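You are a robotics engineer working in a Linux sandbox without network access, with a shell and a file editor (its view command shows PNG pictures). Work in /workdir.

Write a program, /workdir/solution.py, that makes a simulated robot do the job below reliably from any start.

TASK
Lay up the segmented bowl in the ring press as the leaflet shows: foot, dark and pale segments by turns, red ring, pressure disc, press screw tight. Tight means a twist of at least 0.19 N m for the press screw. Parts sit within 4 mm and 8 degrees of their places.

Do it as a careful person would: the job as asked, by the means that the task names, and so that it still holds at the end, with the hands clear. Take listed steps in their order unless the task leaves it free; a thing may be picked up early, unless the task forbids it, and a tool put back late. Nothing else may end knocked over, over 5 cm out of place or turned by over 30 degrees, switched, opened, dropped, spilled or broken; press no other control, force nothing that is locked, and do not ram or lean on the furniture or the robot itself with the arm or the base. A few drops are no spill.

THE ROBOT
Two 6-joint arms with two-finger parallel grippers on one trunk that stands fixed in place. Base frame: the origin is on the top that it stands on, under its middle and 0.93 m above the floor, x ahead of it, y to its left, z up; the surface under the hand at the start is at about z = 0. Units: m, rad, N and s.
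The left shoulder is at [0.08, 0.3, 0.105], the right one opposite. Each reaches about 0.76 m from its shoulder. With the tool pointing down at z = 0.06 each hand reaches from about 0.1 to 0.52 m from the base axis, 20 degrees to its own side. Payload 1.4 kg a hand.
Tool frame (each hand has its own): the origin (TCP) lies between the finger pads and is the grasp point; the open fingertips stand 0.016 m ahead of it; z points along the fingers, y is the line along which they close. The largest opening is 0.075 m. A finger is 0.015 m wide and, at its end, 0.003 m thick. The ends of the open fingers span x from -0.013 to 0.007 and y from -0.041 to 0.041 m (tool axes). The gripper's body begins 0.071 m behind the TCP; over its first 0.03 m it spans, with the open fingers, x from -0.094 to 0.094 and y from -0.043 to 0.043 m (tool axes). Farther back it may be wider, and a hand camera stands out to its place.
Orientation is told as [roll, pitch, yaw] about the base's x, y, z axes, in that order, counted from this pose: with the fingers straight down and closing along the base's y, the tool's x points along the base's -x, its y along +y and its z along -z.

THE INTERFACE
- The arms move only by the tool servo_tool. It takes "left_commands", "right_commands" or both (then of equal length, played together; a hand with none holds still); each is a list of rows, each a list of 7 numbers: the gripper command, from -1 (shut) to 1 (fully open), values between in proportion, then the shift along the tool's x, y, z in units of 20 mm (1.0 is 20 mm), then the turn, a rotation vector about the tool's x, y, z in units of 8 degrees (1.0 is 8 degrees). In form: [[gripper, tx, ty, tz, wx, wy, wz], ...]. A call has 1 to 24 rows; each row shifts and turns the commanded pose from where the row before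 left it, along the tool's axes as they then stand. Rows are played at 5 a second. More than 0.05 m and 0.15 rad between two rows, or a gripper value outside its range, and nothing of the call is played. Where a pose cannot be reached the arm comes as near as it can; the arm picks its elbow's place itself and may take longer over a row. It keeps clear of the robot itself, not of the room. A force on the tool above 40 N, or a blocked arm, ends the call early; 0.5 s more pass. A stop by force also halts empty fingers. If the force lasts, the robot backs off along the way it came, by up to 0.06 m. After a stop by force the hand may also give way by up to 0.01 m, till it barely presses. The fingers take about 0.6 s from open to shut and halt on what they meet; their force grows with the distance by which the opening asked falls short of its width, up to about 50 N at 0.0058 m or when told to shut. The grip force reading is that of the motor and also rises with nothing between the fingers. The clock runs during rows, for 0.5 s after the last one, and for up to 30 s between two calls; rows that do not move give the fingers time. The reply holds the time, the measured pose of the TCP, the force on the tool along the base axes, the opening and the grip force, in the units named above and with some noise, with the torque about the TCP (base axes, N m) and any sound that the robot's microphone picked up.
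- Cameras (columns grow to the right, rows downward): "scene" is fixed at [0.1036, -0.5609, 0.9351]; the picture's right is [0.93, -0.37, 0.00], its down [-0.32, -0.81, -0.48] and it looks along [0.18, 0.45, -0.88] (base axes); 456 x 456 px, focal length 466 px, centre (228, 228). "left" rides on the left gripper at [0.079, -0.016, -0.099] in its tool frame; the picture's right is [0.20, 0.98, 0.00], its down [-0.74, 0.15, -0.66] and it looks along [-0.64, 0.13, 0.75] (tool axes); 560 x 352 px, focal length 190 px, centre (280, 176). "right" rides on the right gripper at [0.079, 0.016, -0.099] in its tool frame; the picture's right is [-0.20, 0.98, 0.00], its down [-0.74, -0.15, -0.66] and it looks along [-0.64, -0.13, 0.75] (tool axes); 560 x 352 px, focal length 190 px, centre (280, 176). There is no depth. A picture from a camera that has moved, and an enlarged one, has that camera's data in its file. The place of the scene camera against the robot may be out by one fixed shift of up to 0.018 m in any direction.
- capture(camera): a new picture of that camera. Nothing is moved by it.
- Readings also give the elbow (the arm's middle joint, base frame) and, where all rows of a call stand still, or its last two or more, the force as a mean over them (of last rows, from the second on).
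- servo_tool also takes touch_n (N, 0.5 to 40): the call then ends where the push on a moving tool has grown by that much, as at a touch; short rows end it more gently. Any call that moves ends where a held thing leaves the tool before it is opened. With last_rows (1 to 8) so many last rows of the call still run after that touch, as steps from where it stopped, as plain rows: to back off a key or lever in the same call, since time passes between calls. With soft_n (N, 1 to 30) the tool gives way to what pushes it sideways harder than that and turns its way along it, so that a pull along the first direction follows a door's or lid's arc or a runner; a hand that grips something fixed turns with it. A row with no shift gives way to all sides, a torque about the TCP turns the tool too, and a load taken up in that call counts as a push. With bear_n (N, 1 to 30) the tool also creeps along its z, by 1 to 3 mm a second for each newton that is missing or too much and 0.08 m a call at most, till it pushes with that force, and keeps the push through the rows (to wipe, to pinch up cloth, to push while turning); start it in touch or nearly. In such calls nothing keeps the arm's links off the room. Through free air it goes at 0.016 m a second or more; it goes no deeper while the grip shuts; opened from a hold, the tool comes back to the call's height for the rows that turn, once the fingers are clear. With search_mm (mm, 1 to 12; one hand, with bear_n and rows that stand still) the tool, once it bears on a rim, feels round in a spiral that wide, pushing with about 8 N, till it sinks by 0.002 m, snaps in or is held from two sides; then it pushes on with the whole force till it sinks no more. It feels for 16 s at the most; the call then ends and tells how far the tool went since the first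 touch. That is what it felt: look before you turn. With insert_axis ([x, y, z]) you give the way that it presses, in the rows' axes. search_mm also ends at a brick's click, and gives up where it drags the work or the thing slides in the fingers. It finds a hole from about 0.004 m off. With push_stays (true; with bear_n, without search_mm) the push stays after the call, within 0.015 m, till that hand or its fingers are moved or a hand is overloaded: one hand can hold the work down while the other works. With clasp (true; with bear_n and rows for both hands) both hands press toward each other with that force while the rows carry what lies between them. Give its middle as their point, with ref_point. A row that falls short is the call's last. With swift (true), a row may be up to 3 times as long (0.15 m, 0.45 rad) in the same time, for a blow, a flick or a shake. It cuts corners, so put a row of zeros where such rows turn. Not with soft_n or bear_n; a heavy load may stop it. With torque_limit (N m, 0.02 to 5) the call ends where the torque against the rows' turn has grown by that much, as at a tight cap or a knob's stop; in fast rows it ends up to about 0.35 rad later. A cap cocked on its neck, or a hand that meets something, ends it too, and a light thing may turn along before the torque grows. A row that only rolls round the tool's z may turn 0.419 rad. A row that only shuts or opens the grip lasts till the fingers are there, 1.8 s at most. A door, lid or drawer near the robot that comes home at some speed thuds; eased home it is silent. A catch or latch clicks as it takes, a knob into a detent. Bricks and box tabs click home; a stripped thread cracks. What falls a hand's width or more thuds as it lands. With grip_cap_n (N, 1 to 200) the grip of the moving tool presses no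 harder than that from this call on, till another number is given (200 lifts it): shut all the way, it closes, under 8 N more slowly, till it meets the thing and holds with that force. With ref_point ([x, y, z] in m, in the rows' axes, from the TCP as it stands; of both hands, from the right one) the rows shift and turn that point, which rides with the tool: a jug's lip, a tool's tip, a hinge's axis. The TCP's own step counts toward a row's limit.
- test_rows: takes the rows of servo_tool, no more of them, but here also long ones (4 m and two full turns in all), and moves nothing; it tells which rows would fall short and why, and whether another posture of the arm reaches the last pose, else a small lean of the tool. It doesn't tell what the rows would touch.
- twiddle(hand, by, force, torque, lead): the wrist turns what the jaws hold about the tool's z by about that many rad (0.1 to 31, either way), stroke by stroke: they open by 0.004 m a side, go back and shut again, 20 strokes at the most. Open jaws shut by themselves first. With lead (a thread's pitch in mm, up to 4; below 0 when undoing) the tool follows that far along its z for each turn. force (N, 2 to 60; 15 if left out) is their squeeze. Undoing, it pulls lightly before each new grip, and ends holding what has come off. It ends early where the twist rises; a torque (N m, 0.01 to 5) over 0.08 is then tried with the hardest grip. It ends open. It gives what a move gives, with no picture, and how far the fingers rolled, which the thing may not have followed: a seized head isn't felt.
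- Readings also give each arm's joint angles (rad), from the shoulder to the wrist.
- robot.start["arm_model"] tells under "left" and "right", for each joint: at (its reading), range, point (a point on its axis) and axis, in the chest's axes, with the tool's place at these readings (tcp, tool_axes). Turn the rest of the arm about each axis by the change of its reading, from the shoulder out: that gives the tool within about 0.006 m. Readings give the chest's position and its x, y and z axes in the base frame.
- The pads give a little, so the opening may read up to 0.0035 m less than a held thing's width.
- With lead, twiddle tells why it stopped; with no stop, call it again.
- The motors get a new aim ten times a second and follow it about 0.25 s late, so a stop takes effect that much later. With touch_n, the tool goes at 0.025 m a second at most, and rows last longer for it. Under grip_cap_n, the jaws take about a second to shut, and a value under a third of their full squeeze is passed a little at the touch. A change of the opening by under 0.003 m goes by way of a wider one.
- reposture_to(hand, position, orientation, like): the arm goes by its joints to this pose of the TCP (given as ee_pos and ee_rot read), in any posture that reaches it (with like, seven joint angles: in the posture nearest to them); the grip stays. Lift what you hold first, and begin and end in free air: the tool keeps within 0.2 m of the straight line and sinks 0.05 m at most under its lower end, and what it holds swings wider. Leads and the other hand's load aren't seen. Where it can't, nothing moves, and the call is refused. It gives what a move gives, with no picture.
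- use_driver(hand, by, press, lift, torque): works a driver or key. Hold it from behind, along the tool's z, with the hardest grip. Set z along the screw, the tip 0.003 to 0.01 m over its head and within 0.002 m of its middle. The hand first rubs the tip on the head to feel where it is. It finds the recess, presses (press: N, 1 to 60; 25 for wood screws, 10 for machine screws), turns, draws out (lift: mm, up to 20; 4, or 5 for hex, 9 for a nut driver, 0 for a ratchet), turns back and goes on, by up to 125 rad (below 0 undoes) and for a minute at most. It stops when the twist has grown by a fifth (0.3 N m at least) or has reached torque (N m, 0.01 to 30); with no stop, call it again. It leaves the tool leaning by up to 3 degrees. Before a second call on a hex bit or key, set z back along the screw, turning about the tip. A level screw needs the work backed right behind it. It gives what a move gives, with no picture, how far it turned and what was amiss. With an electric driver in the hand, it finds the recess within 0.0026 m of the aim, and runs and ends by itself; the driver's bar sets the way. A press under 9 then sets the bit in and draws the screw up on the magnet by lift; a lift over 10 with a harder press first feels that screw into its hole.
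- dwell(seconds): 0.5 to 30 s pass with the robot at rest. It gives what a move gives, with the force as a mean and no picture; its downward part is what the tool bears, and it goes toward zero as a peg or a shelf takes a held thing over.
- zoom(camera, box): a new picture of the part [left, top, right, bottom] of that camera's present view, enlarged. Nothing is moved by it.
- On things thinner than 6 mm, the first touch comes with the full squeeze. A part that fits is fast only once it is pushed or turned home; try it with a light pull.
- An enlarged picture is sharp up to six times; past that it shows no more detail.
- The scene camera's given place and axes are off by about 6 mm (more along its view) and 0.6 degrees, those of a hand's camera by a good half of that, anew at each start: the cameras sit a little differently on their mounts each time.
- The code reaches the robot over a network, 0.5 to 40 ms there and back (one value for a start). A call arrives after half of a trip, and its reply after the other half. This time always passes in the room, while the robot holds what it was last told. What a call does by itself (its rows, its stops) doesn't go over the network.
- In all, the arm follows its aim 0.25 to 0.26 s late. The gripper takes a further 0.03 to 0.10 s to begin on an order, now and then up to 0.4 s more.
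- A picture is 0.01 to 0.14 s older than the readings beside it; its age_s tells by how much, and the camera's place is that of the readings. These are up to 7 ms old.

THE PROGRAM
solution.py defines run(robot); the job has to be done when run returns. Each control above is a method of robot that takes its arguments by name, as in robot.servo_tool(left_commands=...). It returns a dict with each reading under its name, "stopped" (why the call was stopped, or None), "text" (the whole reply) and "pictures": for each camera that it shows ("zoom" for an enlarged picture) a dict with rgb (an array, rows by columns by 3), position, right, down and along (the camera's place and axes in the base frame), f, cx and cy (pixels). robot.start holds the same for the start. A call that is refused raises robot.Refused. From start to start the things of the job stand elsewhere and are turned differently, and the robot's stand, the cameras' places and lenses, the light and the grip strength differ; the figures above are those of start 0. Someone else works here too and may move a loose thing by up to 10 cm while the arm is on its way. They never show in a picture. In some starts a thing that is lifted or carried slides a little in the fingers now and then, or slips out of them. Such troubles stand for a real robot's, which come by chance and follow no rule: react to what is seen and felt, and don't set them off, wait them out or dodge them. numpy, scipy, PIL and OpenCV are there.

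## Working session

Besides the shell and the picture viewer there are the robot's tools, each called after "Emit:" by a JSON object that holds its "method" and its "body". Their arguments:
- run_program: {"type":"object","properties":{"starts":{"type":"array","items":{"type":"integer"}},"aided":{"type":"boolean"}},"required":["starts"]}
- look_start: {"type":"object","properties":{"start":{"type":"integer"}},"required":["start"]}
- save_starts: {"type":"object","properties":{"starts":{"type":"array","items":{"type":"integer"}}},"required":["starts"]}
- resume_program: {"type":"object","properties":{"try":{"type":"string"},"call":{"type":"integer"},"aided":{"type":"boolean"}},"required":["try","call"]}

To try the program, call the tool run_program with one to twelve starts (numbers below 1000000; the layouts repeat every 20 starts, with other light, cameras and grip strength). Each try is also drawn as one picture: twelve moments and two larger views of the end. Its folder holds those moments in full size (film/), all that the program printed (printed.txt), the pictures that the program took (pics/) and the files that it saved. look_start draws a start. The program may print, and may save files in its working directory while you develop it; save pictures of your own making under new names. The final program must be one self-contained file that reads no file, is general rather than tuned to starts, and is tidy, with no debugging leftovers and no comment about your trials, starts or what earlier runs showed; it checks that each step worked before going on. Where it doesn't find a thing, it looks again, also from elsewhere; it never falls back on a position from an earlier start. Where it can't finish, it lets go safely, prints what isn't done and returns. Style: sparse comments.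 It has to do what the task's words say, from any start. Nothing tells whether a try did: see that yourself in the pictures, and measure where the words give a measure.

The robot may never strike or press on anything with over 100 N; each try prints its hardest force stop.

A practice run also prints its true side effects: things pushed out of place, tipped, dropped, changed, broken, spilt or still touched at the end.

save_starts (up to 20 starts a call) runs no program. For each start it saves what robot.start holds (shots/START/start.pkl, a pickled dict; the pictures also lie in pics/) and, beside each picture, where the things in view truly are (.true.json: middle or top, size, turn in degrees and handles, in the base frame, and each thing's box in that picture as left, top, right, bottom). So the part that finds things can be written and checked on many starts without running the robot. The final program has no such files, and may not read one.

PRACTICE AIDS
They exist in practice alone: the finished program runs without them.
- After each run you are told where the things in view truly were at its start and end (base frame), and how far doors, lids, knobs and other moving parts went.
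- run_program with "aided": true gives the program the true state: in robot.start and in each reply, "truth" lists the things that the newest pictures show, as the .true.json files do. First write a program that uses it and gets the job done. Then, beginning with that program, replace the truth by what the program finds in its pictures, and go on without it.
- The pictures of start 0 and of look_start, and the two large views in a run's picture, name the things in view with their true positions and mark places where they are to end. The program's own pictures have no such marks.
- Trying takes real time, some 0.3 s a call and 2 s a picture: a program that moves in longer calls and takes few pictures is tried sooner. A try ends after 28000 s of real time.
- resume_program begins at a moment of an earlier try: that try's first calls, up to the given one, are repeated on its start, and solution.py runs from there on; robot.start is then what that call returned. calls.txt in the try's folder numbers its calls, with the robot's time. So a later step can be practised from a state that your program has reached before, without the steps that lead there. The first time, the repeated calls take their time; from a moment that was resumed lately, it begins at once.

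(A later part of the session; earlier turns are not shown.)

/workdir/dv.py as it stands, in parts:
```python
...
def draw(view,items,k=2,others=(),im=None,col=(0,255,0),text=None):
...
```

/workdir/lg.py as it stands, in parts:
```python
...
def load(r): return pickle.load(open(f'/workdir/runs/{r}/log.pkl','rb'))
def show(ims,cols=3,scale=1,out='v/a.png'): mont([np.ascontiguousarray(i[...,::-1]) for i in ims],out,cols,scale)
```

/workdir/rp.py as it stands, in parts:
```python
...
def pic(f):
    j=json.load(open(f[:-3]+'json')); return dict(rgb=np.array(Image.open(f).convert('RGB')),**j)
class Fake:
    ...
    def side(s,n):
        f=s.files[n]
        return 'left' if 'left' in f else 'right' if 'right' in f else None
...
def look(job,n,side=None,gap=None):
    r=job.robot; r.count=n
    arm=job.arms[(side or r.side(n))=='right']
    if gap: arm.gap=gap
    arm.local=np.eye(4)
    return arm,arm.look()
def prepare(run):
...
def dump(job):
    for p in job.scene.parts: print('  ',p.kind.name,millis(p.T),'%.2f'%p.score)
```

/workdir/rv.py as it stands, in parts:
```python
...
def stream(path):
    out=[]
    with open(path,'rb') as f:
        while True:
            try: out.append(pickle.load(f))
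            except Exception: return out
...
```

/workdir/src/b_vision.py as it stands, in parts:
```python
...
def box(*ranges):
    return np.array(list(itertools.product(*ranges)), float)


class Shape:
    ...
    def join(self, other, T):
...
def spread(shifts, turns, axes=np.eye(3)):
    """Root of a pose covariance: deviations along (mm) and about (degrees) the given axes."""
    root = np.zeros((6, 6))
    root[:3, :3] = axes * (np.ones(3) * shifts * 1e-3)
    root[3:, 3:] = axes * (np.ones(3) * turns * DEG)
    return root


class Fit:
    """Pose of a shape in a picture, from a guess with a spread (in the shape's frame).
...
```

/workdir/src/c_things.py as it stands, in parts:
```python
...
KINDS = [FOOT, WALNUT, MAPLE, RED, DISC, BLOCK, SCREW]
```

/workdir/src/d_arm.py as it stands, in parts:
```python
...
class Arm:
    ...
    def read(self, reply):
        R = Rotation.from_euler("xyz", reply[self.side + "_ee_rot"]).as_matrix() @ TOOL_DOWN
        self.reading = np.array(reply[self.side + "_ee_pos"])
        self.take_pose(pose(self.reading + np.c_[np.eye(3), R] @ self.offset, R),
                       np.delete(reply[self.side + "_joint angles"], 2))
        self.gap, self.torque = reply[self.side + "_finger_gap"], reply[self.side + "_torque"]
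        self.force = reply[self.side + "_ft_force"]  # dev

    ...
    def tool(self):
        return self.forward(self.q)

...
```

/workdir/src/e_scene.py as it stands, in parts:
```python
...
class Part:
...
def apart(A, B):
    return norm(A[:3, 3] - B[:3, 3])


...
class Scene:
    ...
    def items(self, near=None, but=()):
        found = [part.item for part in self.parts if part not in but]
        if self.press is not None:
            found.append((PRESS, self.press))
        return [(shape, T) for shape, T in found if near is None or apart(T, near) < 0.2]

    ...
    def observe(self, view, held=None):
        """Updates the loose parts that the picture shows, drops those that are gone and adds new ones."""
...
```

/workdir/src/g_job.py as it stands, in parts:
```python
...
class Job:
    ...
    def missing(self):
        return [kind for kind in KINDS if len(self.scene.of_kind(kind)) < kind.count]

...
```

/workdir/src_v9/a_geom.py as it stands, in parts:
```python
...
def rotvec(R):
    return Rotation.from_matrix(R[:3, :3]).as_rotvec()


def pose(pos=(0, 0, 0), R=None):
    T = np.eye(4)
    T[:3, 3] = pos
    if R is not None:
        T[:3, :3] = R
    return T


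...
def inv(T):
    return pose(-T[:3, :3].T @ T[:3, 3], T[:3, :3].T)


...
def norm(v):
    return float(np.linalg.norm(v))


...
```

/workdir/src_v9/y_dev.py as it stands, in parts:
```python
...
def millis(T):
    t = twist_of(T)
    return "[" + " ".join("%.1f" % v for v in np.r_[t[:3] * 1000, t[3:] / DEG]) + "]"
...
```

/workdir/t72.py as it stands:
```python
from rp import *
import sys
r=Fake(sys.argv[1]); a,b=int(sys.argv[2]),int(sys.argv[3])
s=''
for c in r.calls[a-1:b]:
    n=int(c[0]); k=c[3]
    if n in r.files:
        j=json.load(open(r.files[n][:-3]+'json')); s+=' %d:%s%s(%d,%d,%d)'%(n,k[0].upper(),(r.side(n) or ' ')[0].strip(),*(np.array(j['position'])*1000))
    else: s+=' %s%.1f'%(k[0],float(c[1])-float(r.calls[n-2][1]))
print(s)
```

View /workdir/v/a.png

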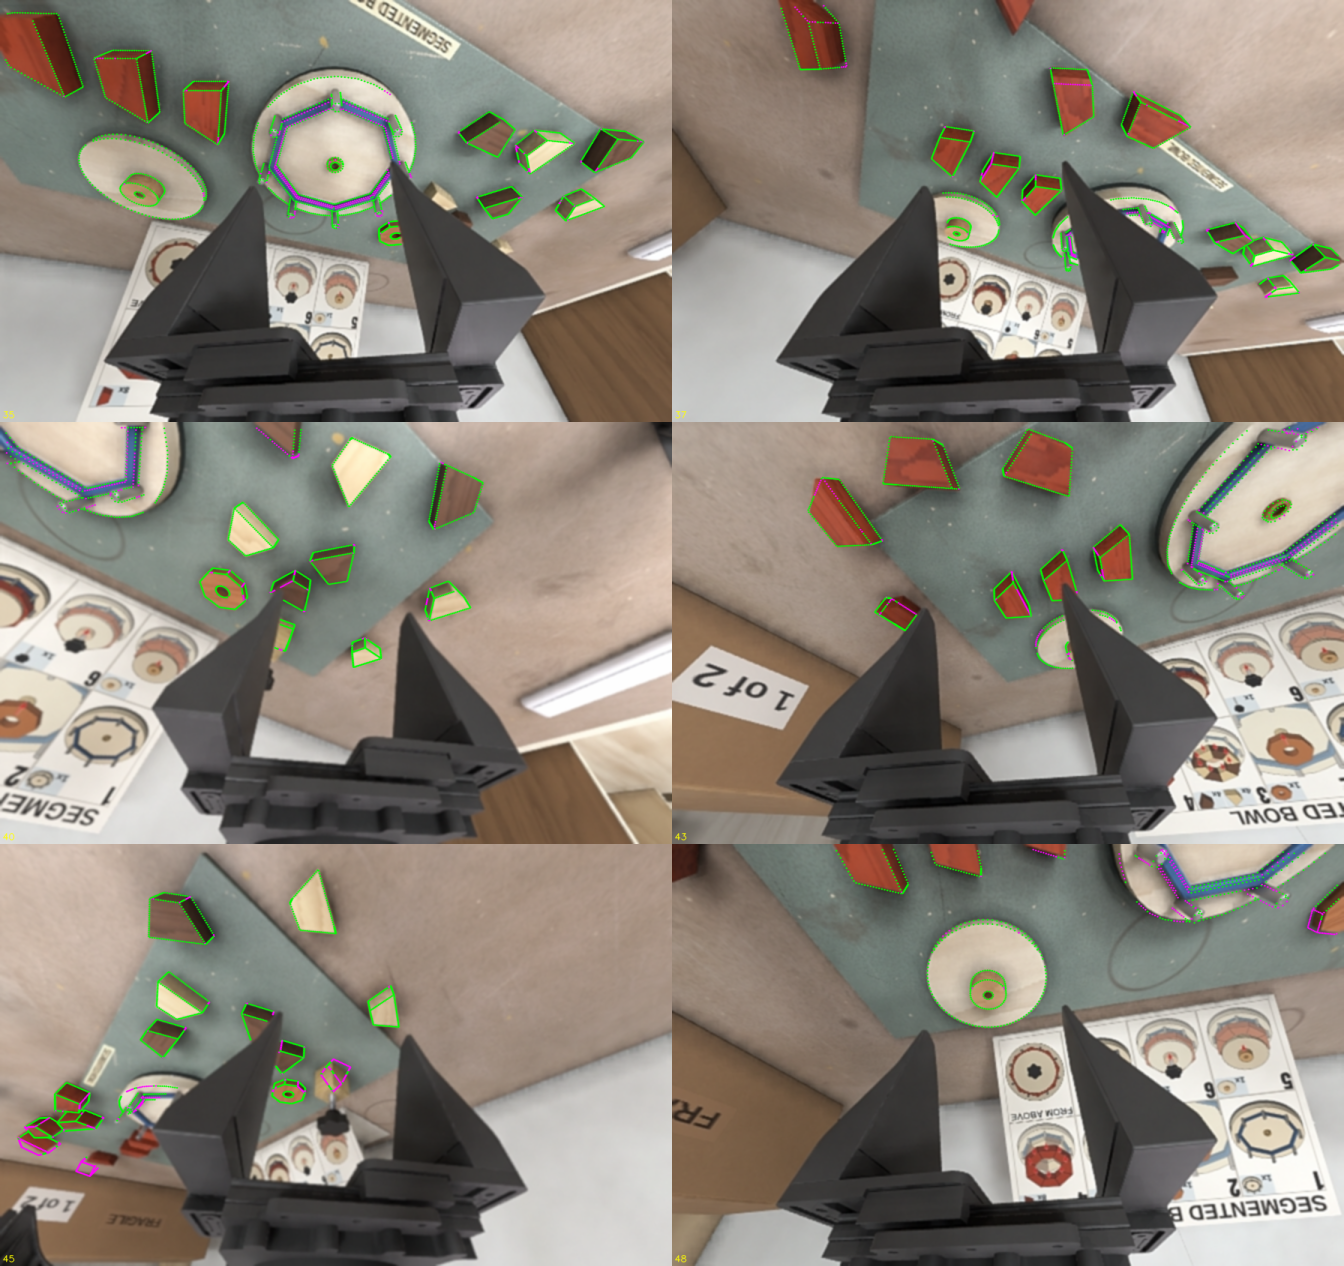

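```bash
cd /workdir && python t72.py 038_start213 238 480
```

```text
 238:Z(293,-5,179) s3.9 s3.5 241:Cr(156,145,190) s2.1 243:Z(153,147,161) s1.4 245:Z(154,147,143) s1.0 s0.9 s1.6 s2.6 250:Cr(321,-39,173) s1.7 252:Z(322,-45,149) s0.8 s1.3 255:Z(325,-45,128) s0.8 s0.7 s0.8 s1.5 s1.3 261:Z(328,-47,158) s2.6 263:Z(385,-246,200) s1.0 265:Z(393,-249,181) s1.6 267:Z(393,-249,160) s1.2 269:Z(397,-244,162) s0.8 s0.7 s1.3 273:Z(396,-242,153) s0.8 s0.9 s1.8 277:Z(395,-243,184) s2.6 279:Cr(243,-57,189) s3.6 281:Z(244,-57,166) s1.4 283:Z(245,-60,143) s1.4 s1.1 s1.4 s2.0 288:Z(269,-235,272) 289:Cr(269,-235,272) s3.0 291:Cr(246,-70,174) s2.7 293:Z(242,-73,150) s1.3 295:Z(242,-73,129) s0.9 s0.9 s1.1 s1.3 s2.0 301:Z(268,-236,272) 302:Cr(268,-236,272) s3.1 s0.9 305:Cr(386,7,140) s2.1 307:Z(383,2,115) s0.7 s1.4 310:Z(386,0,95) s0.7 s0.9 s1.5 s1.3 315:Z(383,0,123) s2.6 317:Z(226,-143,165) s1.0 319:Z(225,-142,149) s0.8 s1.3 322:Z(224,-141,127) s1.0 s0.7 s0.7 s1.0 327:Z(221,-141,129) s0.8 s0.7 s0.8 s0.7 s0.8 s1.3 334:Z(223,-139,124) s1.0 s0.9 337:Z(224,-143,135) s0.8 s0.7 s0.8 s1.1 342:Z(224,-140,136) s0.8 s0.7 s0.7 s0.8 s0.7 s1.3 349:Z(224,-138,129) s1.0 s0.7 352:Z(224,-143,136) s0.8 s1.1 355:Z(224,-139,135) s1.0 s0.8 s0.7 s0.7 s0.7 s1.5 362:Z(223,-137,129) s0.9 s0.8 365:Z(223,-143,138) s0.8 s0.7 s1.1 369:Z(223,-140,135) s1.0 s0.9 s1.0 s0.9 s0.9 s1.3 376:Z(223,-137,129) s1.0 s0.7 379:Z(223,-144,138) s0.8 s0.7 s1.2 383:Z(224,-138,136) s1.0 s0.9 s0.9 s0.9 s1.0 s1.3 390:Z(223,-136,129) s1.0 s1.5 s2.5 394:Z(163,-147,139) 395:Cr(163,-147,139) s1.7 s1.2 s0.7 s1.0 s1.7 401:Cr(167,-144,124) s2.1 403:Z(107,-134,274) 404:Cr(107,-134,274) s2.6 406:Z(162,-72,274) 407:Cr(162,-72,274) s2.6 409:Cr(192,-157,181) s2.1 411:Z(193,-160,155) s0.7 s1.4 414:Z(193,-160,136) s0.9 s1.3 417:Z(194,-160,167) s2.1 419:Z(258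,-134,213) s1.0 421:Z(255,-134,194) s1.6 423:Z(255,-136,173) s1.0 425:Z(256,-130,173) s0.8 s1.3 428:Z(254,-130,166) s1.0 s0.9 431:Z(254,-137,173) s1.0 433:Z(255,-130,173) s1.0 s0.7 s0.7 s0.7 s0.7 s1.4 440:Z(258,-128,169) s1.0 s0.9 443:Z(258,-134,175) s1.1 445:Z(259,-127,177) s0.8 s1.3 448:Z(258,-128,169) s1.0 s0.9 451:Z(259,-134,177) s0.8 s1.1 454:Z(257,-129,175) s0.8 s0.7 s0.8 s0.7 s0.7 s1.4 461:Z(259,-127,170) s1.0 s1.1 464:Z(259,-135,177) s0.9 s1.4 467:Z(261,-131,180) s1.2 s0.9 s0.9 s0.9 s1.0 s1.5 s1.3 s1.3 s1.4 477:Z(258,-136,173) s0.8 s0.9 s1.7
```

```bash
cd /workdir && cat > t73.py <<'E'
from rp import *
job,ns=prepare('038_start213')
for n in [n for n in ns if n<150]:
    if job.robot.side(n): side=job.robot.side(n)
    arm,v=look(job,n,side); job.scene.observe(v)
    print(n,[k.name for k in job.missing()],[(p.kind.name,millis(p.T),round(p.score,2)) for p in job.scene.parts if p.seen is v and norm(p.T[:2,3]-(0.49,0.16))<0.05])
dump(job)
pickle.dump([(p.kind.name,p.T) for p in job.scene.parts],open('/tmp/p213.pkl','wb'))
E
time python t73.py > /tmp/t73.out 2>&1 &
cd /workdir && python - <<'E'
from rp import *
r=Fake('038_start213')
ims=[]
for n in (245,255,283,295,310,414,334,349,376):
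    im=cv2.resize(pic(r.files[n])['rgb'],(560,352)); cv2.putText(im,str(n),(4,20),0,0.7,(255,255,0),2); ims.append(im)
show(ims,3,0.8)
E
wait; cat /tmp/t73.out | cut -c1-230
```

```text
35 ['walnut', 'maple', 'red', 'block', 'screw'] []
37 ['walnut', 'maple', 'red', 'block', 'screw'] []
40 ['red', 'block', 'screw'] [('maple', '[487.4 162.0 22.7 71.9 59.2 -38.3]', 0.76)]
43 ['block', 'screw'] []
45 ['block', 'screw'] []
48 ['block', 'screw'] []
50 ['block', 'screw'] [('maple', '[534.4 173.2 25.2 0.1 0.7 40.3]', 0.52)]
53 ['block'] [('screw', '[495.1 148.9 108.7 1.0 -0.2 29.1]', 0.52)]
56 ['block'] []
57 ['block'] []
58 ['block'] []
59 ['block'] []
60 ['block'] []
63 ['block'] []
64 ['block'] []
65 [] [('screw', '[498.2 151.0 108.2 -0.3 0.8 29.8]', 0.53), ('block', '[489.3 150.5 37.2 1.0 4.1 1.0]', 0.65)]
66 [] []
67 [] [('screw', '[500.6 151.1 107.3 -0.1 0.6 30.3]', 0.59), ('block', '[489.5 150.1 37.0 0.2 4.0 -0.4]', 0.68)]
70 [] []
71 [] []
72 [] []
73 [] []
74 [] []
77 [] [('block', '[490.3 151.2 39.5 0.4 -0.6 0.5]', 0.75), ('screw', '[495.1 151.2 108.0 -2.8 -0.4 29.1]', 0.62)]
78 [] [('block', '[489.8 151.0 39.9 0.0 -0.9 0.3]', 0.8), ('screw', '[494.4 151.1 108.8 0.4 -0.8 30.5]', 0.56)]
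79 [] []
80 [] []
81 [] []
83 [] [('block', '[490.5 151.9 39.2 -0.9 -1.2 -0.1]', 0.74), ('screw', '[496.0 149.9 108.2 1.5 -2.5 32.0]', 0.67)]
84 [] [('block', '[490.4 152.1 39.2 -0.1 -0.6 0.1]', 0.77), ('screw', '[494.9 150.1 109.2 0.4 -1.2 31.1]', 0.61)]
85 [] [('block', '[490.1 152.1 39.2 -0.1 0.5 -0.0]', 0.74), ('screw', '[494.9 150.2 109.3 0.3 -1.1 31.1]', 0.59)]
86 [] [('block', '[490.6 152.1 39.1 -0.1 -0.3 0.1]', 0.76), ('screw', '[494.8 150.2 109.3 0.2 -1.0 30.9]', 0.61)]
87 [] [('block', '[490.0 152.1 39.4 -0.1 0.5 -0.0]', 0.74), ('screw', '[494.9 150.2 109.3 0.3 -1.0 31.1]', 0.59)]
90 [] []
91 [] []
92 [] []
93 [] []
94 [] []
96 [] []
97 [] []
98 [] []
99 [] []
100 [] []
102 [] []
103 [] []
104 [] []
105 [] []
106 [] []
109 [] []
110 [] []
111 [] []
112 [] []
113 [] []
116 [] []
117 [] []
118 [] []
119 [] []
120 [] []
122 [] []
123 [] []
124 [] []
125 [] []
126 [] []
129 [] [('block', '[490.2 152.6 38.6 0.6 -0.3 -0.1]', 0.68), ('screw', '[493.8 149.1 109.6 0.3 -0.9 30.9]', 0.66)]
130 [] [('block', '[490.4 152.3 38.4 0.1 -0.6 0.0]', 0.71), ('screw', '[492.7 149.8 110.6 0.5 -0.7 30.6]', 0.62)]
131 [] []
132 [] []
133 [] []
136 [] []
137 [] []
138 [] []
139 [] []
140 [] []
143 [] []
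144 [] []
145 [] []
146 [] []
147 [] []
   red [359.3 -382.3 23.4 -0.0 0.0 0.0] 0.77
   red [358.4 -316.4 24.0 -0.2 0.3 -0.0] 0.79
   red [357.2 -248.6 22.0 -0.1 1.5 1.1] 0.83
   walnut [216.0 209.0 22.2 1.6 -0.3 -140.7] 0.63
   walnut [340.6 160.8 17.0 2.1 1.1 138.4] 0.81
   disc [493.1 -319.7 35.3 -0.1 -0.2 -0.5] 0.72
   maple [254.4 120.0 23.7 -0.1 0.2 -5.2] 0.71
   red [210.9 -220.5 19.6 0.6 -0.1 98.1] 0.78
   red [234.8 -296.9 22.8 0.4 -1.6 -129.6] 0.70
   walnut [402.6 137.7 24.6 0.8 -0.1 -89.5] 0.72
   maple [443.4 290.0 14.3 1.1 -1.8 -24.4] 0.69
   red [193.6 -390.6 17.9 20.9 -13.1 -116.0] 0.86
   red [197.3 -487.4 19.9 9.4 -20.6 4.1] 0.91
   red [322.1 -528.7 10.4 0.6 0.2 -169.3] 0.92
   block [490.4 152.3 38.4 0.1 -0.6 0.0] 0.71
   screw [492.7 149.8 110.6 0.5 -0.7 30.6] 0.62
   maple [373.9 63.5 24.7 -1.5 -0.7 75.6] 0.82
   maple [296.3 305.5 12.5 5.0 0.4 -24.1] 0.65
   foot [472.8 61.3 18.6 -0.6 -0.2 73.7] 0.76
   walnut [261.8 44.8 21.6 0.2 -0.3 -89.6] 0.62
real	0m44.275s
user	1m24.440s
sys	0m0.180s
```

View /workdir/v/a.png

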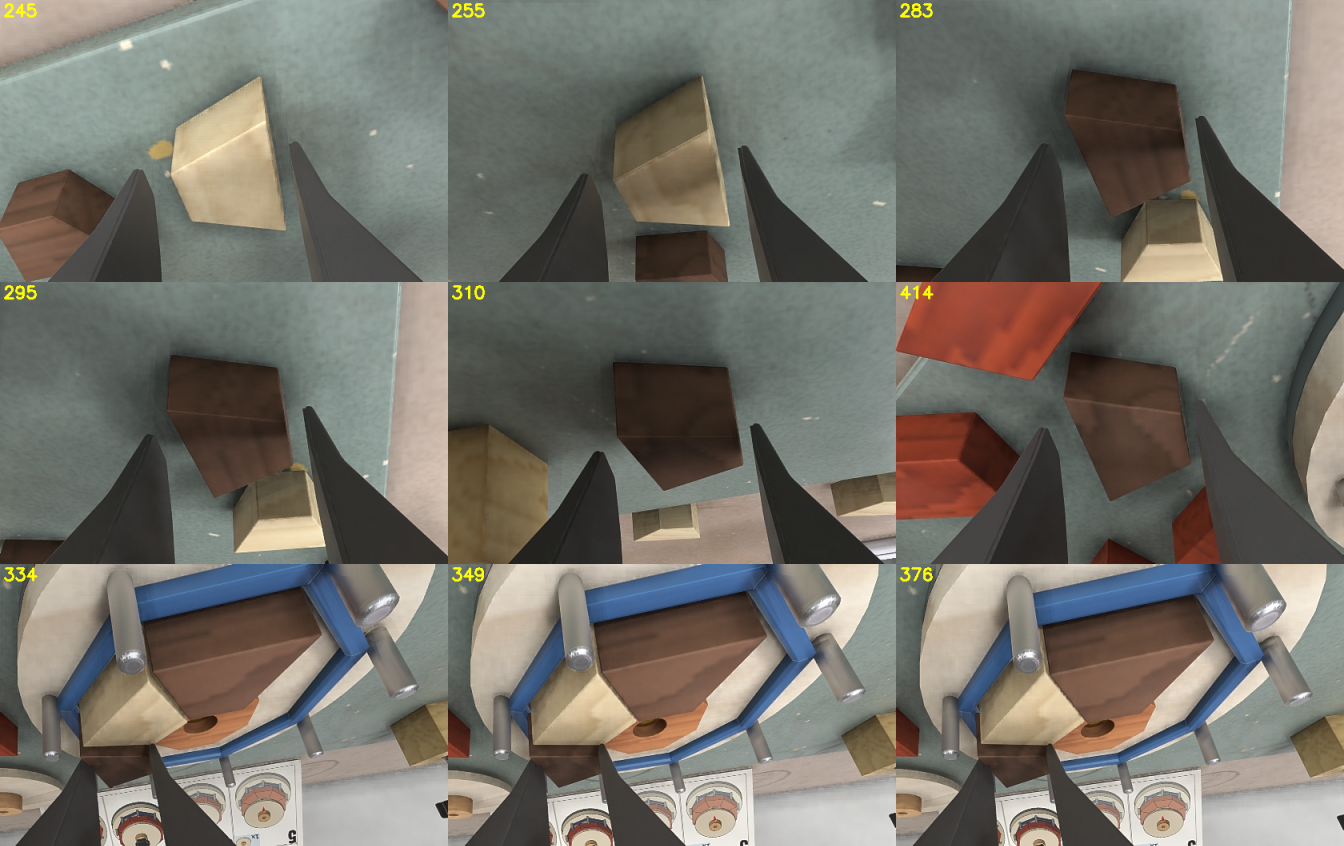

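```bash
cd /workdir && cat > t74.py <<'E'
from rv import *
import re
for run in sorted(glob.glob('runs/0[23]*_start*')):
    if not os.path.exists(run+'/replies.pkl'): continue
    R=stream(run+'/replies.pkl'); out={'left':[],'right':[]}
    prev={'left':1,'right':1}
    for i,(n,name,k,r) in enumerate(R):
        if name!='servo_tool': continue
        for s in out:
            rows=k.get(s+'_commands')
            if rows:
                if rows[0][0]==-1 and prev[s]>-1:
                    nxt=next((x[3] for x in R[i+1:] if x[1]=='servo_tool'),None)
                    if nxt: out[s].append((r[s+'_finger_gap']*1000,nxt[s+'_finger_gap']*1000,r[s+'_grasp_force']))
                prev[s]=rows[-1][0]
    t=os.path.basename(run)
    for s in out:
        a=np.array([x for x in out[s] if 20<x[0]<38])
        if len(a): t+='  %s n%d gap %.1f/%.1f/%.1f next %.1f F %.0f/%.0f'%(s[0],len(a),a[:,0].min(),np.median(a[:,0]),a[:,0].max(),np.median(a[:,1]),a[:,2].min(),np.median(a[:,2]))
    print(t, len(re.findall('not as wide',open(run+'/notes.txt').read())))
E
python t74.py; grep -h "^gap" runs/*/notes.txt | head -30
```

```text
020_start0 0
020_start1 0
020_start12 0
020_start4 0
021_start0  l n7 gap 31.5/31.8/32.1 next 31.8 F 50/50  r n11 gap 31.0/31.2/37.6 next 31.2 F 49/50 0
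021_start5  l n2 gap 32.1/32.1/32.1 next 32.1 F 57/57  r n17 gap 30.9/31.7/36.8 next 31.7 F 56/57 0
022_start1  l n9 gap 30.7/32.0/32.1 next 32.0 F 60/60  r n11 gap 30.6/30.9/31.8 next 30.9 F 60/60 0
022_start12  l n7 gap 31.8/31.9/32.3 next 31.9 F 50/50  r n15 gap 24.3/31.1/31.9 next 31.1 F 49/50 0
022_start15  l n7 gap 31.8/31.9/32.1 next 31.9 F 57/58  r n15 gap 23.9/31.0/36.9 next 31.0 F 58/58 0
022_start2  l n9 gap 31.8/31.9/32.3 next 31.9 F 57/58 0
022_start3  l n4 gap 31.5/31.8/32.2 next 31.8 F 53/53  r n14 gap 30.9/31.1/32.2 next 31.1 F 52/53 0
022_start4  l n12 gap 23.8/31.8/32.1 next 31.8 F 56/57  r n9 gap 23.9/30.9/31.9 next 30.9 F 57/57 0
022_start6  l n1 gap 31.7/31.7/31.7 next 31.7 F 55/55  r n17 gap 30.9/31.8/36.4 next 31.8 F 55/55 0
022_start8  l n9 gap 24.0/31.6/32.0 next 31.6 F 57/58  r n9 gap 30.6/31.0/32.0 next 31.0 F 58/58 0
023_start22  l n13 gap 30.6/31.9/36.6 next 31.9 F 57/58  r n6 gap 30.5/30.9/36.5 next 30.9 F 57/58 0
023_start23  l n4 gap 31.7/31.9/32.2 next 31.9 F 52/53  r n15 gap 30.8/31.1/37.8 next 31.1 F 53/53 0
023_start24  l n16 gap 23.9/31.8/32.2 next 31.8 F 57/57  r n25 gap 24.0/31.0/36.6 next 31.0 F 56/57 0
023_start26  l n1 gap 32.1/32.1/32.1 next 32.1 F 55/55  r n19 gap 30.7/31.2/37.0 next 31.3 F 54/55 0
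023_start27  l n4 gap 31.5/31.8/31.9 next 31.8 F 55/55  r n17 gap 30.7/31.2/32.1 next 31.2 F 54/55 0
023_start29  l n7 gap 23.9/32.0/32.3 next 32.0 F 55/56  r n15 gap 30.8/31.3/36.5 next 31.3 F 56/56 0
023_start30  l n4 gap 31.6/31.7/31.9 next 31.7 F 59/59  r n15 gap 30.8/31.1/36.6 next 31.1 F 58/59 0
023_start31  l n9 gap 30.9/32.0/32.1 next 32.0 F 58/59  r n9 gap 30.9/31.1/36.8 next 31.1 F 58/59 0
023_start33  l n5 gap 31.6/32.0/32.1 next 32.0 F 58/58  r n13 gap 30.7/31.1/32.3 next 31.1 F 58/58 0
023_start34  l n11 gap 31.5/31.9/32.1 next 31.9 F 57/57  r n18 gap 30.7/31.0/31.9 next 31.0 F 57/57 0
023_start36  l n19 gap 23.8/30.9/32.1 next 30.9 F 58/59  r n18 gap 30.8/30.9/31.6 next 30.9 F 58/59 0
023_start37  l n5 gap 31.9/32.0/32.2 next 32.0 F 54/54  r n17 gap 30.7/31.1/32.1 next 31.1 F 54/54 0
024_start44  l n11 gap 24.0/31.9/32.2 next 31.9 F 56/57  r n11 gap 24.1/30.9/36.4 next 30.9 F 56/57 0
024_start45  l n3 gap 31.8/32.1/32.2 next 32.1 F 57/57  r n17 gap 30.9/31.8/36.6 next 31.8 F 56/57 0
024_start48  l n9 gap 24.1/31.7/32.3 next 31.7 F 58/58  r n9 gap 30.6/31.0/36.7 next 31.0 F 58/58 0
024_start49  l n8 gap 23.8/31.9/32.3 next 31.9 F 55/56  r n13 gap 30.9/31.1/37.6 next 31.1 F 56/56 0
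024_start50  l n4 gap 31.8/31.9/32.0 next 31.9 F 59/59  r n14 gap 30.7/31.1/32.0 next 31.1 F 58/59 0
024_start52  l n6 gap 31.7/31.9/32.0 next 31.9 F 50/50  r n16 gap 23.9/31.0/32.3 next 31.0 F 49/50 0
024_start54  l n4 gap 31.6/31.9/32.1 next 31.9 F 57/57  r n15 gap 30.6/31.1/36.4 next 31.1 F 57/57 0
024_start55  l n8 gap 31.8/31.9/32.4 next 31.9 F 58/58  r n14 gap 24.1/30.9/36.6 next 30.9 F 58/58 0
024_start56  l n7 gap 31.9/32.0/32.3 next 32.0 F 58/59  r n11 gap 30.6/31.0/31.9 next 31.0 F 58/59 0
024_start57  l n5 gap 31.8/32.0/32.1 next 31.9 F 54/54  r n14 gap 30.8/31.1/32.2 next 31.1 F 53/54 0
024_start58  l n4 gap 31.8/31.9/32.1 next 31.9 F 53/53  r n16 gap 30.9/31.1/32.2 next 31.1 F 53/53 0
024_start59  l n15 gap 30.7/31.7/32.1 next 31.7 F 59/60  r n3 gap 31.1/31.1/31.3 next 31.1 F 60/60 0
025_start60  l n9 gap 31.0/32.0/32.1 next 32.0 F 50/50  r n9 gap 30.7/30.9/37.8 next 30.9 F 49/50 0
025_start61  l n8 gap 30.9/31.8/31.9 next 31.8 F 60/60  r n13 gap 30.7/30.9/37.7 next 30.9 F 60/60 0
025_start62  l n13 gap 30.8/31.8/32.2 next 31.8 F 58/58  r n6 gap 30.8/31.0/31.1 next 31.0 F 58/58 0
025_start63  l n4 gap 31.7/31.9/32.2 next 31.9 F 53/53  r n14 gap 30.7/31.0/32.2 next 31.0 F 53/53 0
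025_start64  l n17 gap 24.0/31.8/32.1 next 31.8 F 56/57  r n14 gap 24.4/31.0/37.9 next 31.0 F 56/57 0
025_start66  l n1 gap 31.9/31.9/31.9 next 31.9 F 55/55  r n18 gap 30.6/31.6/36.7 next 31.6 F 54/55 0
025_start67  l n5 gap 31.8/31.8/32.1 next 31.8 F 55/55  r n13 gap 30.7/31.1/32.0 next 31.1 F 54/55 0
025_start71  l n11 gap 30.8/32.0/32.1 next 32.0 F 58/59  r n10 gap 30.7/31.0/36.6 next 31.0 F 58/59 0
025_start73  l n5 gap 31.6/31.8/32.1 next 31.8 F 58/58  r n14 gap 30.7/31.1/32.2 next 31.0 F 57/58 0
025_start74  l n4 gap 31.7/32.0/32.1 next 32.0 F 57/57  r n15 gap 30.8/31.2/36.3 next 31.2 F 57/57 0
025_start76  l n7 gap 31.4/31.9/32.1 next 31.9 F 59/59  r n11 gap 30.7/31.0/32.3 next 31.0 F 58/59 0
025_start79  l n15 gap 30.7/31.7/32.2 next 31.7 F 60/60  r n3 gap 30.7/30.7/31.1 next 30.7 F 60/60 0
035_start1171  l n9 gap 30.9/31.9/32.1 next 31.9 F 58/59  r n9 gap 30.5/30.9/36.5 next 30.9 F 59/59 0
035_start1176  l n9 gap 30.6/31.8/32.2 next 31.8 F 58/59  r n13 gap 30.8/31.0/36.8 next 31.0 F 59/59 0
035_start1179  l n15 gap 30.7/31.8/32.2 next 31.8 F 59/60  r n3 gap 30.9/31.0/31.1 next 31.0 F 60/60 0
035_start62  l n12 gap 30.9/31.9/32.2 next 31.9 F 58/58  r n6 gap 30.7/31.1/36.4 next 31.2 F 58/58 0
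035_start71  l n9 gap 30.8/31.9/32.2 next 31.9 F 58/59  r n9 gap 30.8/30.9/36.6 next 30.9 F 58/59 0
035_start81  l n9 gap 30.5/32.0/32.2 next 32.0 F 60/60  r n12 gap 30.7/31.0/36.0 next 31.0 F 59/60 0
035_start83  l n4 gap 31.7/31.9/32.1 next 31.9 F 52/53  r n14 gap 30.8/31.1/32.2 next 31.1 F 52/53 0
035_start84  l n13 gap 23.9/32.0/32.3 next 32.0 F 56/57  r n10 gap 23.9/30.9/32.1 next 30.9 F 57/57 0
035_start86  l n1 gap 31.9/31.9/31.9 next 31.9 F 55/55  r n16 gap 30.8/31.5/32.2 next 31.5 F 54/55 0
035_start88  l n9 gap 24.3/31.9/32.3 next 31.9 F 58/58  r n8 gap 30.8/31.0/31.8 next 31.0 F 58/58 0
035_start92  l n6 gap 31.7/31.9/32.2 next 31.9 F 50/50  r n16 gap 24.4/31.1/32.6 next 31.1 F 49/50 0
035_start94  l n4 gap 31.6/31.8/32.0 next 31.8 F 56/57  r n15 gap 30.9/31.1/32.1 next 31.1 F 56/57 0
036_start1176 0
037_start86 0
```

```bash
cd /workdir && cat > t75.py <<'E'
from rv import *
for run in ['runs/025_start73','runs/023_start33','runs/035_start92','runs/035_start1171']:
    R=stream(run+'/replies.pkl'); prev={'left':1,'right':1}; t=0; o=[]
    for i,(n,name,k,r) in enumerate(R):
        if name=='servo_tool':
            for s in prev:
                rows=k.get(s+'_commands')
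                if rows:
                    if rows[0][0]==-1 and prev[s]>-1: o.append('%s%.1f'%(s[0],r['t']-t)); last=r
                    prev[s]=rows[-1][0]
        t=r.get('t',t)
    print(run,' '.join(o))
print(last['text'])
E
python t75.py; python t72.py 038_start213 480 760
```

```text
runs/025_start73 l1.5 l1.4 r1.4 r1.4 l0.9 r1.4 l0.9 r1.4 r1.4 l1.5 l1.0 r0.9 r0.9 r1.5 r1.0 r1.4 r1.5 r1.4 r1.0 r1.0 r1.4 l1.5 l1.4 l1.5 l1.9 l1.4 l1.5 l1.5 l1.6 l1.5 l1.4 l1.4 l1.4 l1.4 l1.5 l1.5 l1.4 l1.5 l1.4 l1.4 l1.5 l1.4 l1.4 l1.3 l1.4
runs/023_start33 r1.5 l1.0 r1.0 r0.9 l1.0 r1.5 l1.5 r1.5 l0.9 l1.0 r1.0 r1.0 r1.5 r0.9 r1.5 r1.5 r1.5 r1.0 r1.5 r1.5 l1.5 l1.4 l1.4 l1.4 l1.5 l2.0 l1.4 l1.5 l1.5 l1.5 l1.4 l1.5 l1.5 l1.4 l1.5 l1.6 l1.4 l1.5 l1.5 l1.4 l1.5 l1.5 l1.5
runs/035_start92 l1.4 r1.4 r1.5 l1.0 l1.6 r1.5 l1.5 l1.5 l1.0 l1.5 r1.0 r1.4 r0.9 r1.0 r1.5 r1.5 r1.4 r1.5 r1.0 r1.5 r1.0 r0.9 r1.5 r0.9 l1.5 l1.8 l1.4 l1.5 l1.5 l1.4 l1.6 l1.5 l1.4 l1.5 l1.5 l1.5 l1.5 l1.4 l1.5 l1.5 l1.4 l1.6 l1.5 l1.4 l1.4
runs/035_start1171 l1.4 l1.0 l1.0 l1.5 l1.6 r1.5 l1.4 l1.5 l1.4 l1.0 r1.0 r1.0 r0.9 r1.4 l0.9 r1.5 r1.0 r1.0 r1.5 r1.5 l1.5 l1.4 l1.5 l1.4 l1.5 l1.5 l1.5 l1.4 l1.5 l1.4 l1.4 l1.5 l1.4 l1.5 l1.4 l1.5 l1.4 l1.6 l1.5
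t: 813.7
left_ee_pos: [0.3556, -0.0148, 0.1426]
left_ee_rot: [-0.089, -0.73, -0.321]
left_ft_force: [1.3, -1.4, 0.3]
left_mean force: [1.37, -1.99, 0.5]
left_torque: [0.38, 0.15, 0.07]
left_finger_gap: 0.0424
left_grasp_force: 58.6
left_joint angles: [0.885, 0.147, 0.0, 1.717, 0.59, 1.854, 0.426]
left_elbow: [0.0972, 0.255, 0.3677]
right_ee_pos: [0.248, -0.3627, 0.1873]
right_ee_rot: [0.01, -0.218, -0.354]
right_ft_force: [-0.3, 0.2, 0.3]
right_mean force: [-0.05, 0.03, 0.25]
right_torque: [-0.04, 0.0, -0.02]
right_finger_gap: 0.0444
right_grasp_force: 0.0
right_joint angles: [-0.333, -0.278, 0.0, 1.798, 1.405, 1.566, 0.021]
right_elbow: [0.0108, -0.2822, 0.3582]
left joints allow a turn about the tool's z of: [2.618, -1.571]
chest position: [0.0001, 0.0001, 0.1051]
chest axes: [[1.0, 0.0, 0.0], [0.0, 1.0, 0.0], [0.0, 0.0, 1.0]]
 s1.7 481:Z(259,-137,205) s4.1 483:Cr(344,72,206) s1.9 485:Z(340,70,178) s0.8 s0.7 s1.3 489:Z(341,74,164) s1.0 s0.9 s1.4 s5.4 s2.0 495:Cl(203,330,163) s2.0 497:Z(205,327,137) s1.3 499:Z(207,329,116) s1.5 s1.3 502:Z(208,330,146) s3.1 504:Z(282,63,169) 505:Cl(282,63,169) s2.7 s1.0 s0.7 s0.9 s1.7 511:Cl(282,64,160) s5.3 s2.8 514:Cr(183,-98,192) s3.1 516:Z(180,-102,161) s1.3 518:Z(178,-103,140) s0.7 s0.9 s1.1 s1.4 s1.6 524:Z(174,-149,270) 525:Cr(174,-149,270) s2.4 527:Cr(172,-114,171) s2.1 529:Z(172,-115,145) s0.8 s1.3 532:Z(172,-113,125) s0.7 s1.0 s1.1 s1.3 s1.6 538:Z(172,-149,269) 539:Cr(172,-149,269) s2.6 541:Cr(178,-76,201) s2.9 543:Z(179,-79,174) s1.4 545:Z(180,-79,153) s1.4 s1.4 548:Z(181,-80,183) s2.6 550:Z(315,-192,228) s1.0 552:Z(313,-191,208) s1.4 554:Z(312,-192,188) s1.2 s1.2 557:Z(316,-189,195) s1.0 s0.7 s0.7 s0.8 s0.7 s1.3 s1.1 565:Z(317,-191,187) s0.9 s0.9 s1.7 569:Z(317,-190,216) s2.5 571:Cr(221,-34,202) s7.2 573:Z(224,-36,176) s0.7 s1.3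 576:Z(225,-37,156) s1.0 s0.9 s1.3 s1.9 581:Z(174,-148,269) 582:Cr(174,-148,269) t1.4 t0.0 t0.0 t0.1 t0.0 t0.0 t0.0 t0.0 t0.0 t0.0 t0.0 t0.0 t0.1 t0.0 t0.0 t0.0 t0.0 t0.0 t0.0 t0.0 t0.1 t0.0 t0.0 t0.0 t0.0 t1.0 s2.3 s2.0 611:Cl(152,136,173) s2.3 613:Z(152,131,147) s1.3 615:Z(153,134,129) s1.5 s1.3 618:Z(153,135,160) s2.4 620:Z(164,-87,175) 621:Cl(164,-87,175) s6.1 s1.2 s0.7 s0.9 s1.5 627:Cl(167,-90,166) s10.0 s2.8 630:Cr(148,-64,184) s1.6 632:Z(143,-63,159) s1.3 634:Z(143,-60,141) s1.2 s1.1 s1.3 s1.8 639:Z(163,-74,277) 640:Cr(163,-74,277) s2.3 642:Z(222,-110,276) 643:Cr(222,-110,276) s2.5 645:Cr(136,-65,172) s1.2 647:Z(133,-68,146) s0.7 s1.4 650:Z(135,-66,125) s1.4 s1.4 653:Z(136,-67,155) s2.8 655:Z(387,-227,204) s1.2 657:Z(388,-228,185) s1.3 659:Z(390,-227,164) s0.7 s1.2 662:Z(385,-228,166) s0.9 s0.8 s0.7 s0.7 s0.7 s1.4 669:Z(389,-227,169) s0.8 s0.9 672:Z(395,-226,171) s1.0 674:Z(389,-226,171) s1.0 s0.7 s0.7 s0.7 s0.7 s1.5 s1.1 s1.3 s1.3 684:Z(386,-226,163) s0.7 s1.0 s1.7 688:Z(386,-228,193) s3.2 s2.0 691:Cl(326,310,134) s1.3 693:Z(334,323,106) s0.8 s1.3 696:Z(335,323,88) s1.0 s0.9 s1.3 700:Z(338,320,124) s3.4 702:Z(300,-6,186) s1.2 704:Z(301,-5,165) s1.3 706:Z(301,-5,143) s0.7 s0.8 s0.8 s0.9 711:Z(298,-8,145) s0.8 s1.3 714:Z(296,-11,136) s0.8 s0.9 s1.5 718:Z(297,-10,163) s4.3 720:Cl(270,150,162) s1.7 722:Z(272,150,137) s1.3 724:Z(273,151,118) s1.4 s1.3 727:Z(275,152,148) s3.2 s0.9 730:Z(246,-77,197) s1.2 732:Z(244,-75,176) s1.6 734:Z(244,-76,157) s1.0 736:Z(243,-81,155) s0.8 s1.3 739:Z(243,-83,145) s0.8 s0.9 s1.7 743:Z(244,-82,175) s3.6 s3.6 746:Cr(154,151,176) s1.3 748:Z(152,151,144) s0.9 s1.3 751:Z(152,147,129) s0.9 s1.1 s1.4 s3.3 756:Cr(144,148,156) s1.2 758:Z(136,127,131) s1.4 760:Z(137,126,112)
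```

```bash
cd /workdir && cat > t76.py <<'E'
from rp import *
job,ns=prepare('038_start213')
job.scene.parts=[Part(next(k for k in KINDS if k.name==n),T) for n,T in pickle.load(open('/tmp/p213.pkl','rb'))]
ims=[]
def step(n,gap,full=False,held=False):
    arm,v=look(job,n,'right',gap)
    if full: job.scene.observe(v); return
    p=min(job.scene.parts,key=lambda p:apart(p.T,arm.tool))
    if held: p.T=arm.tool@step.rel
    fit=Fit(v,p.kind.shape,p.T,spread(2,2),job.scene.items(p.T,[p]),reaches=(14,5,3)); p.T=fit.T
    step.rel=inv(arm.tool)@p.T
    g=min(p.kind.grips,key=lambda g:norm(rotvec(g.G@step.rel)))
    print(n,p.kind.name,'%.2f'%fit.score,millis(p.T),'tool off',millis(inv(p.T@g.G)@arm.tool),'tool',millis(arm.tool))
    im=draw(v,[p.item],2); h=v.hand; v.hand=[]; draw(v,h,2,(),im,(0,255,255),text=str(n)); v.hand=h; ims.append(im)
for a,b,c,d in ((241,243,245,None),(250,252,255,261),(279,281,283,None),(291,293,295,None),(305,307,310,315)):
    step(a,0.046,True); step(b,0.046); ims.pop(); step(c,0.046)
    if d: step(d,0.033,held=True)
show(ims[:6],2,0.6)
E
python t76.py
```

```text
243 maple 0.80 [251.8 121.1 26.5 0.2 -0.9 -5.2] tool off [-0.6 -1.0 -20.1 0.5 -0.4 0.0] tool [245.9 120.5 64.9 7.9 170.6 -1.0]
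245 maple 0.83 [253.3 120.3 26.9 0.4 -0.9 -5.4] tool off [2.4 0.5 -1.5 0.0 -0.2 -0.4] tool [247.5 121.2 46.5 7.6 170.8 -0.1]
252 maple 0.86 [372.5 62.7 25.4 0.8 -0.6 75.8] tool off [-5.1 2.4 -21.5 0.9 -0.3 -0.0] tool [369.2 58.4 66.3 -101.4 130.7 14.6]
255 maple 0.83 [373.3 62.1 25.3 0.9 -0.8 75.7] tool off [1.9 1.6 -0.4 -0.2 0.5 0.0] tool [370.4 57.0 44.0 -102.1 131.5 15.3]
261 maple 0.77 [375.8 61.7 56.7 1.4 -0.2 75.4] tool off [2.5 1.4 0.6 0.4 -0.1 -0.2] tool [373.2 56.2 74.3 -101.6 131.5 15.8]
281 walnut 0.78 [263.1 45.1 25.4 0.6 0.7 -89.8] tool off [-4.2 0.7 -23.0 0.3 0.2 -0.2] tool [262.5 42.4 67.2 -123.0 122.3 9.0]
283 walnut 0.70 [263.1 44.9 25.4 1.7 -0.7 -90.6] tool off [1.9 -0.9 -0.7 -1.6 -0.0 -0.6] tool [263.4 39.6 44.3 -123.0 122.5 9.3]
293 walnut 0.77 [264.3 43.2 24.8 0.7 0.6 -91.9] tool off [-4.5 0.4 -21.6 -0.1 0.2 -0.4] tool [263.7 37.5 65.7 -116.8 119.7 17.0]
295 walnut 0.74 [264.7 42.8 25.1 -0.4 -0.2 -92.1] tool off [2.4 0.3 -0.9 -0.2 -1.0 -0.3] tool [264.2 37.0 44.3 -116.4 120.1 17.2]
307 walnut 0.84 [402.7 134.5 25.5 0.8 1.0 -89.5] tool off [-12.4 2.1 -17.6 -0.2 -0.5 -0.5] tool [400.7 130.4 65.8 -109.2 107.3 33.1]
310 walnut 0.84 [402.6 134.0 25.3 0.3 0.1 -90.1] tool off [0.5 -1.4 -1.3 -0.7 -1.0 -0.4] tool [404.0 128.3 45.1 -109.0 108.1 32.8]
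315 walnut 0.79 [404.2 134.6 53.1 0.5 -0.4 -90.3] tool off [4.0 1.1 -0.6 -0.7 0.1 0.4] tool [402.9 126.4 70.3 -108.9 109.5 31.5]
```

View /workdir/v/a.png

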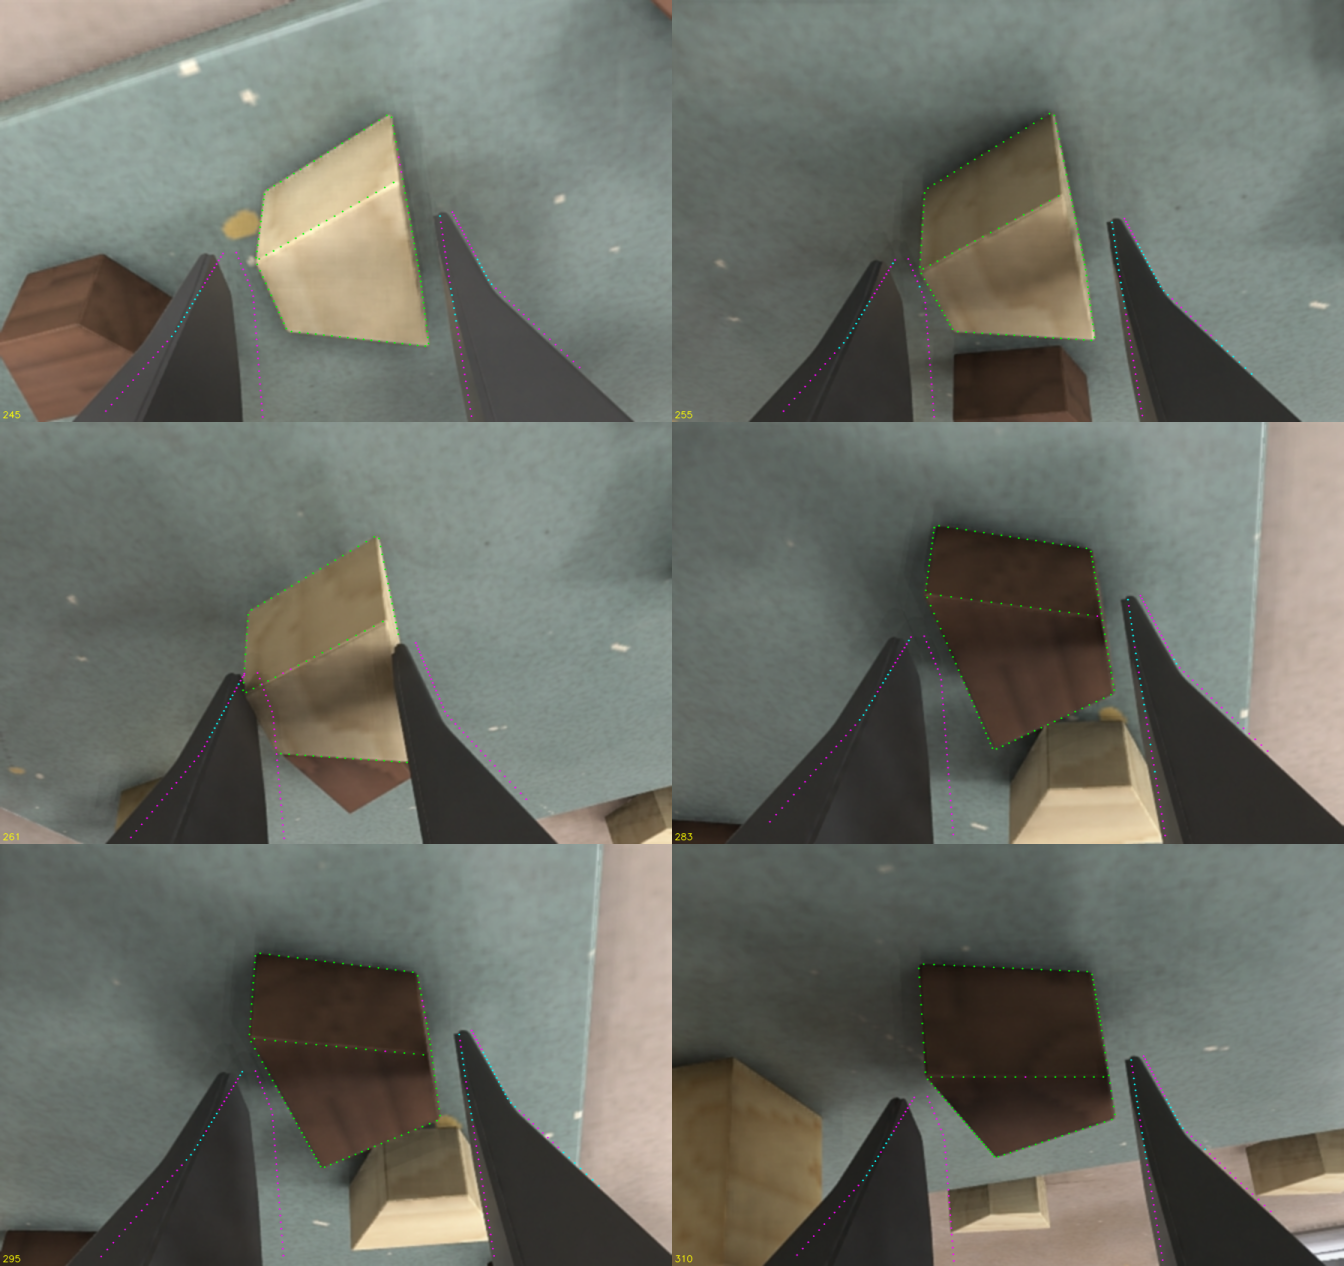

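```bash
cd /workdir && cat > t77.py <<'E'
from rp import *
import sys
r=Fake('038_start213'); job=Job(r); ims=[]
ns=[n for n in sorted(r.files) if r.side(n)=='right'][:4]
for n in ns:
    arm,v=look(job,n); (shape,tool),=v.hand; v.hand=[]
    g=v.camera@inv(arm.lens)
    fit=Fit(v,shape,g,spread(3,0.3))
    print(n,'%.2f %.2f'%(fit.score,fit.cover),fit.count,millis(inv(g)@fit.T))
    best=[]
    for d in box((-0.004,0,0.004),(-0.004,0,0.004),(-0.004,0,0.004)):
        f=Fit(v,shape,g,spread(3,0.3),reaches=(6,4,3),start=g@pose(d)); best.append((round(f.score,2),round(f.cover,2),millis(inv(g)@f.T),f))
    best.sort(key=lambda b:-b[0]); print([b[:3] for b in best[:3]])
    ims.append(draw(v,[(shape,fit.T)],3,text=str(n))[350:900,350:1400]); ims.append(draw(v,[(shape,best[0][3].T)],3,text=str(n))[350:900,350:1400])
show(ims[:4],2,0.65)
E
python t77.py
```

```text
20 0.38 0.52 164 [5.8 -3.5 1.4 0.1 0.1 0.0]
[(0.38, 0.52, '[5.7 -3.5 1.6 0.1 0.1 0.0]'), (0.38, 0.52, '[5.7 -3.5 1.5 0.1 0.1 0.0]'), (0.38, 0.52, '[5.8 -3.5 1.4 0.1 0.1 0.0]')]
23 0.41 0.60 164 [6.3 -3.6 0.8 0.1 0.2 0.0]
[(0.41, 0.6, '[6.0 -3.6 1.3 0.1 0.2 0.0]'), (0.41, 0.59, '[6.3 -3.6 0.9 0.1 0.2 0.0]'), (0.41, 0.6, '[6.3 -3.6 0.9 0.1 0.2 0.0]')]
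26 0.42 0.59 164 [5.7 -3.5 1.4 0.1 0.2 0.0]
[(0.43, 0.59, '[6.3 -3.7 0.4 0.1 0.1 0.0]'), (0.42, 0.57, '[5.7 -3.5 1.4 0.1 0.2 0.0]'), (0.42, 0.58, '[5.6 -3.5 1.6 0.1 0.2 0.0]')]
29 0.37 0.54 164 [6.7 -3.7 -0.3 0.1 0.1 0.0]
[(0.37, 0.55, '[6.7 -3.7 -0.2 0.1 0.1 0.0]'), (0.37, 0.55, '[6.7 -3.7 -0.3 0.1 0.1 0.0]'), (0.36, 0.53, '[5.7 -3.5 1.6 0.0 0.2 0.0]')]
```

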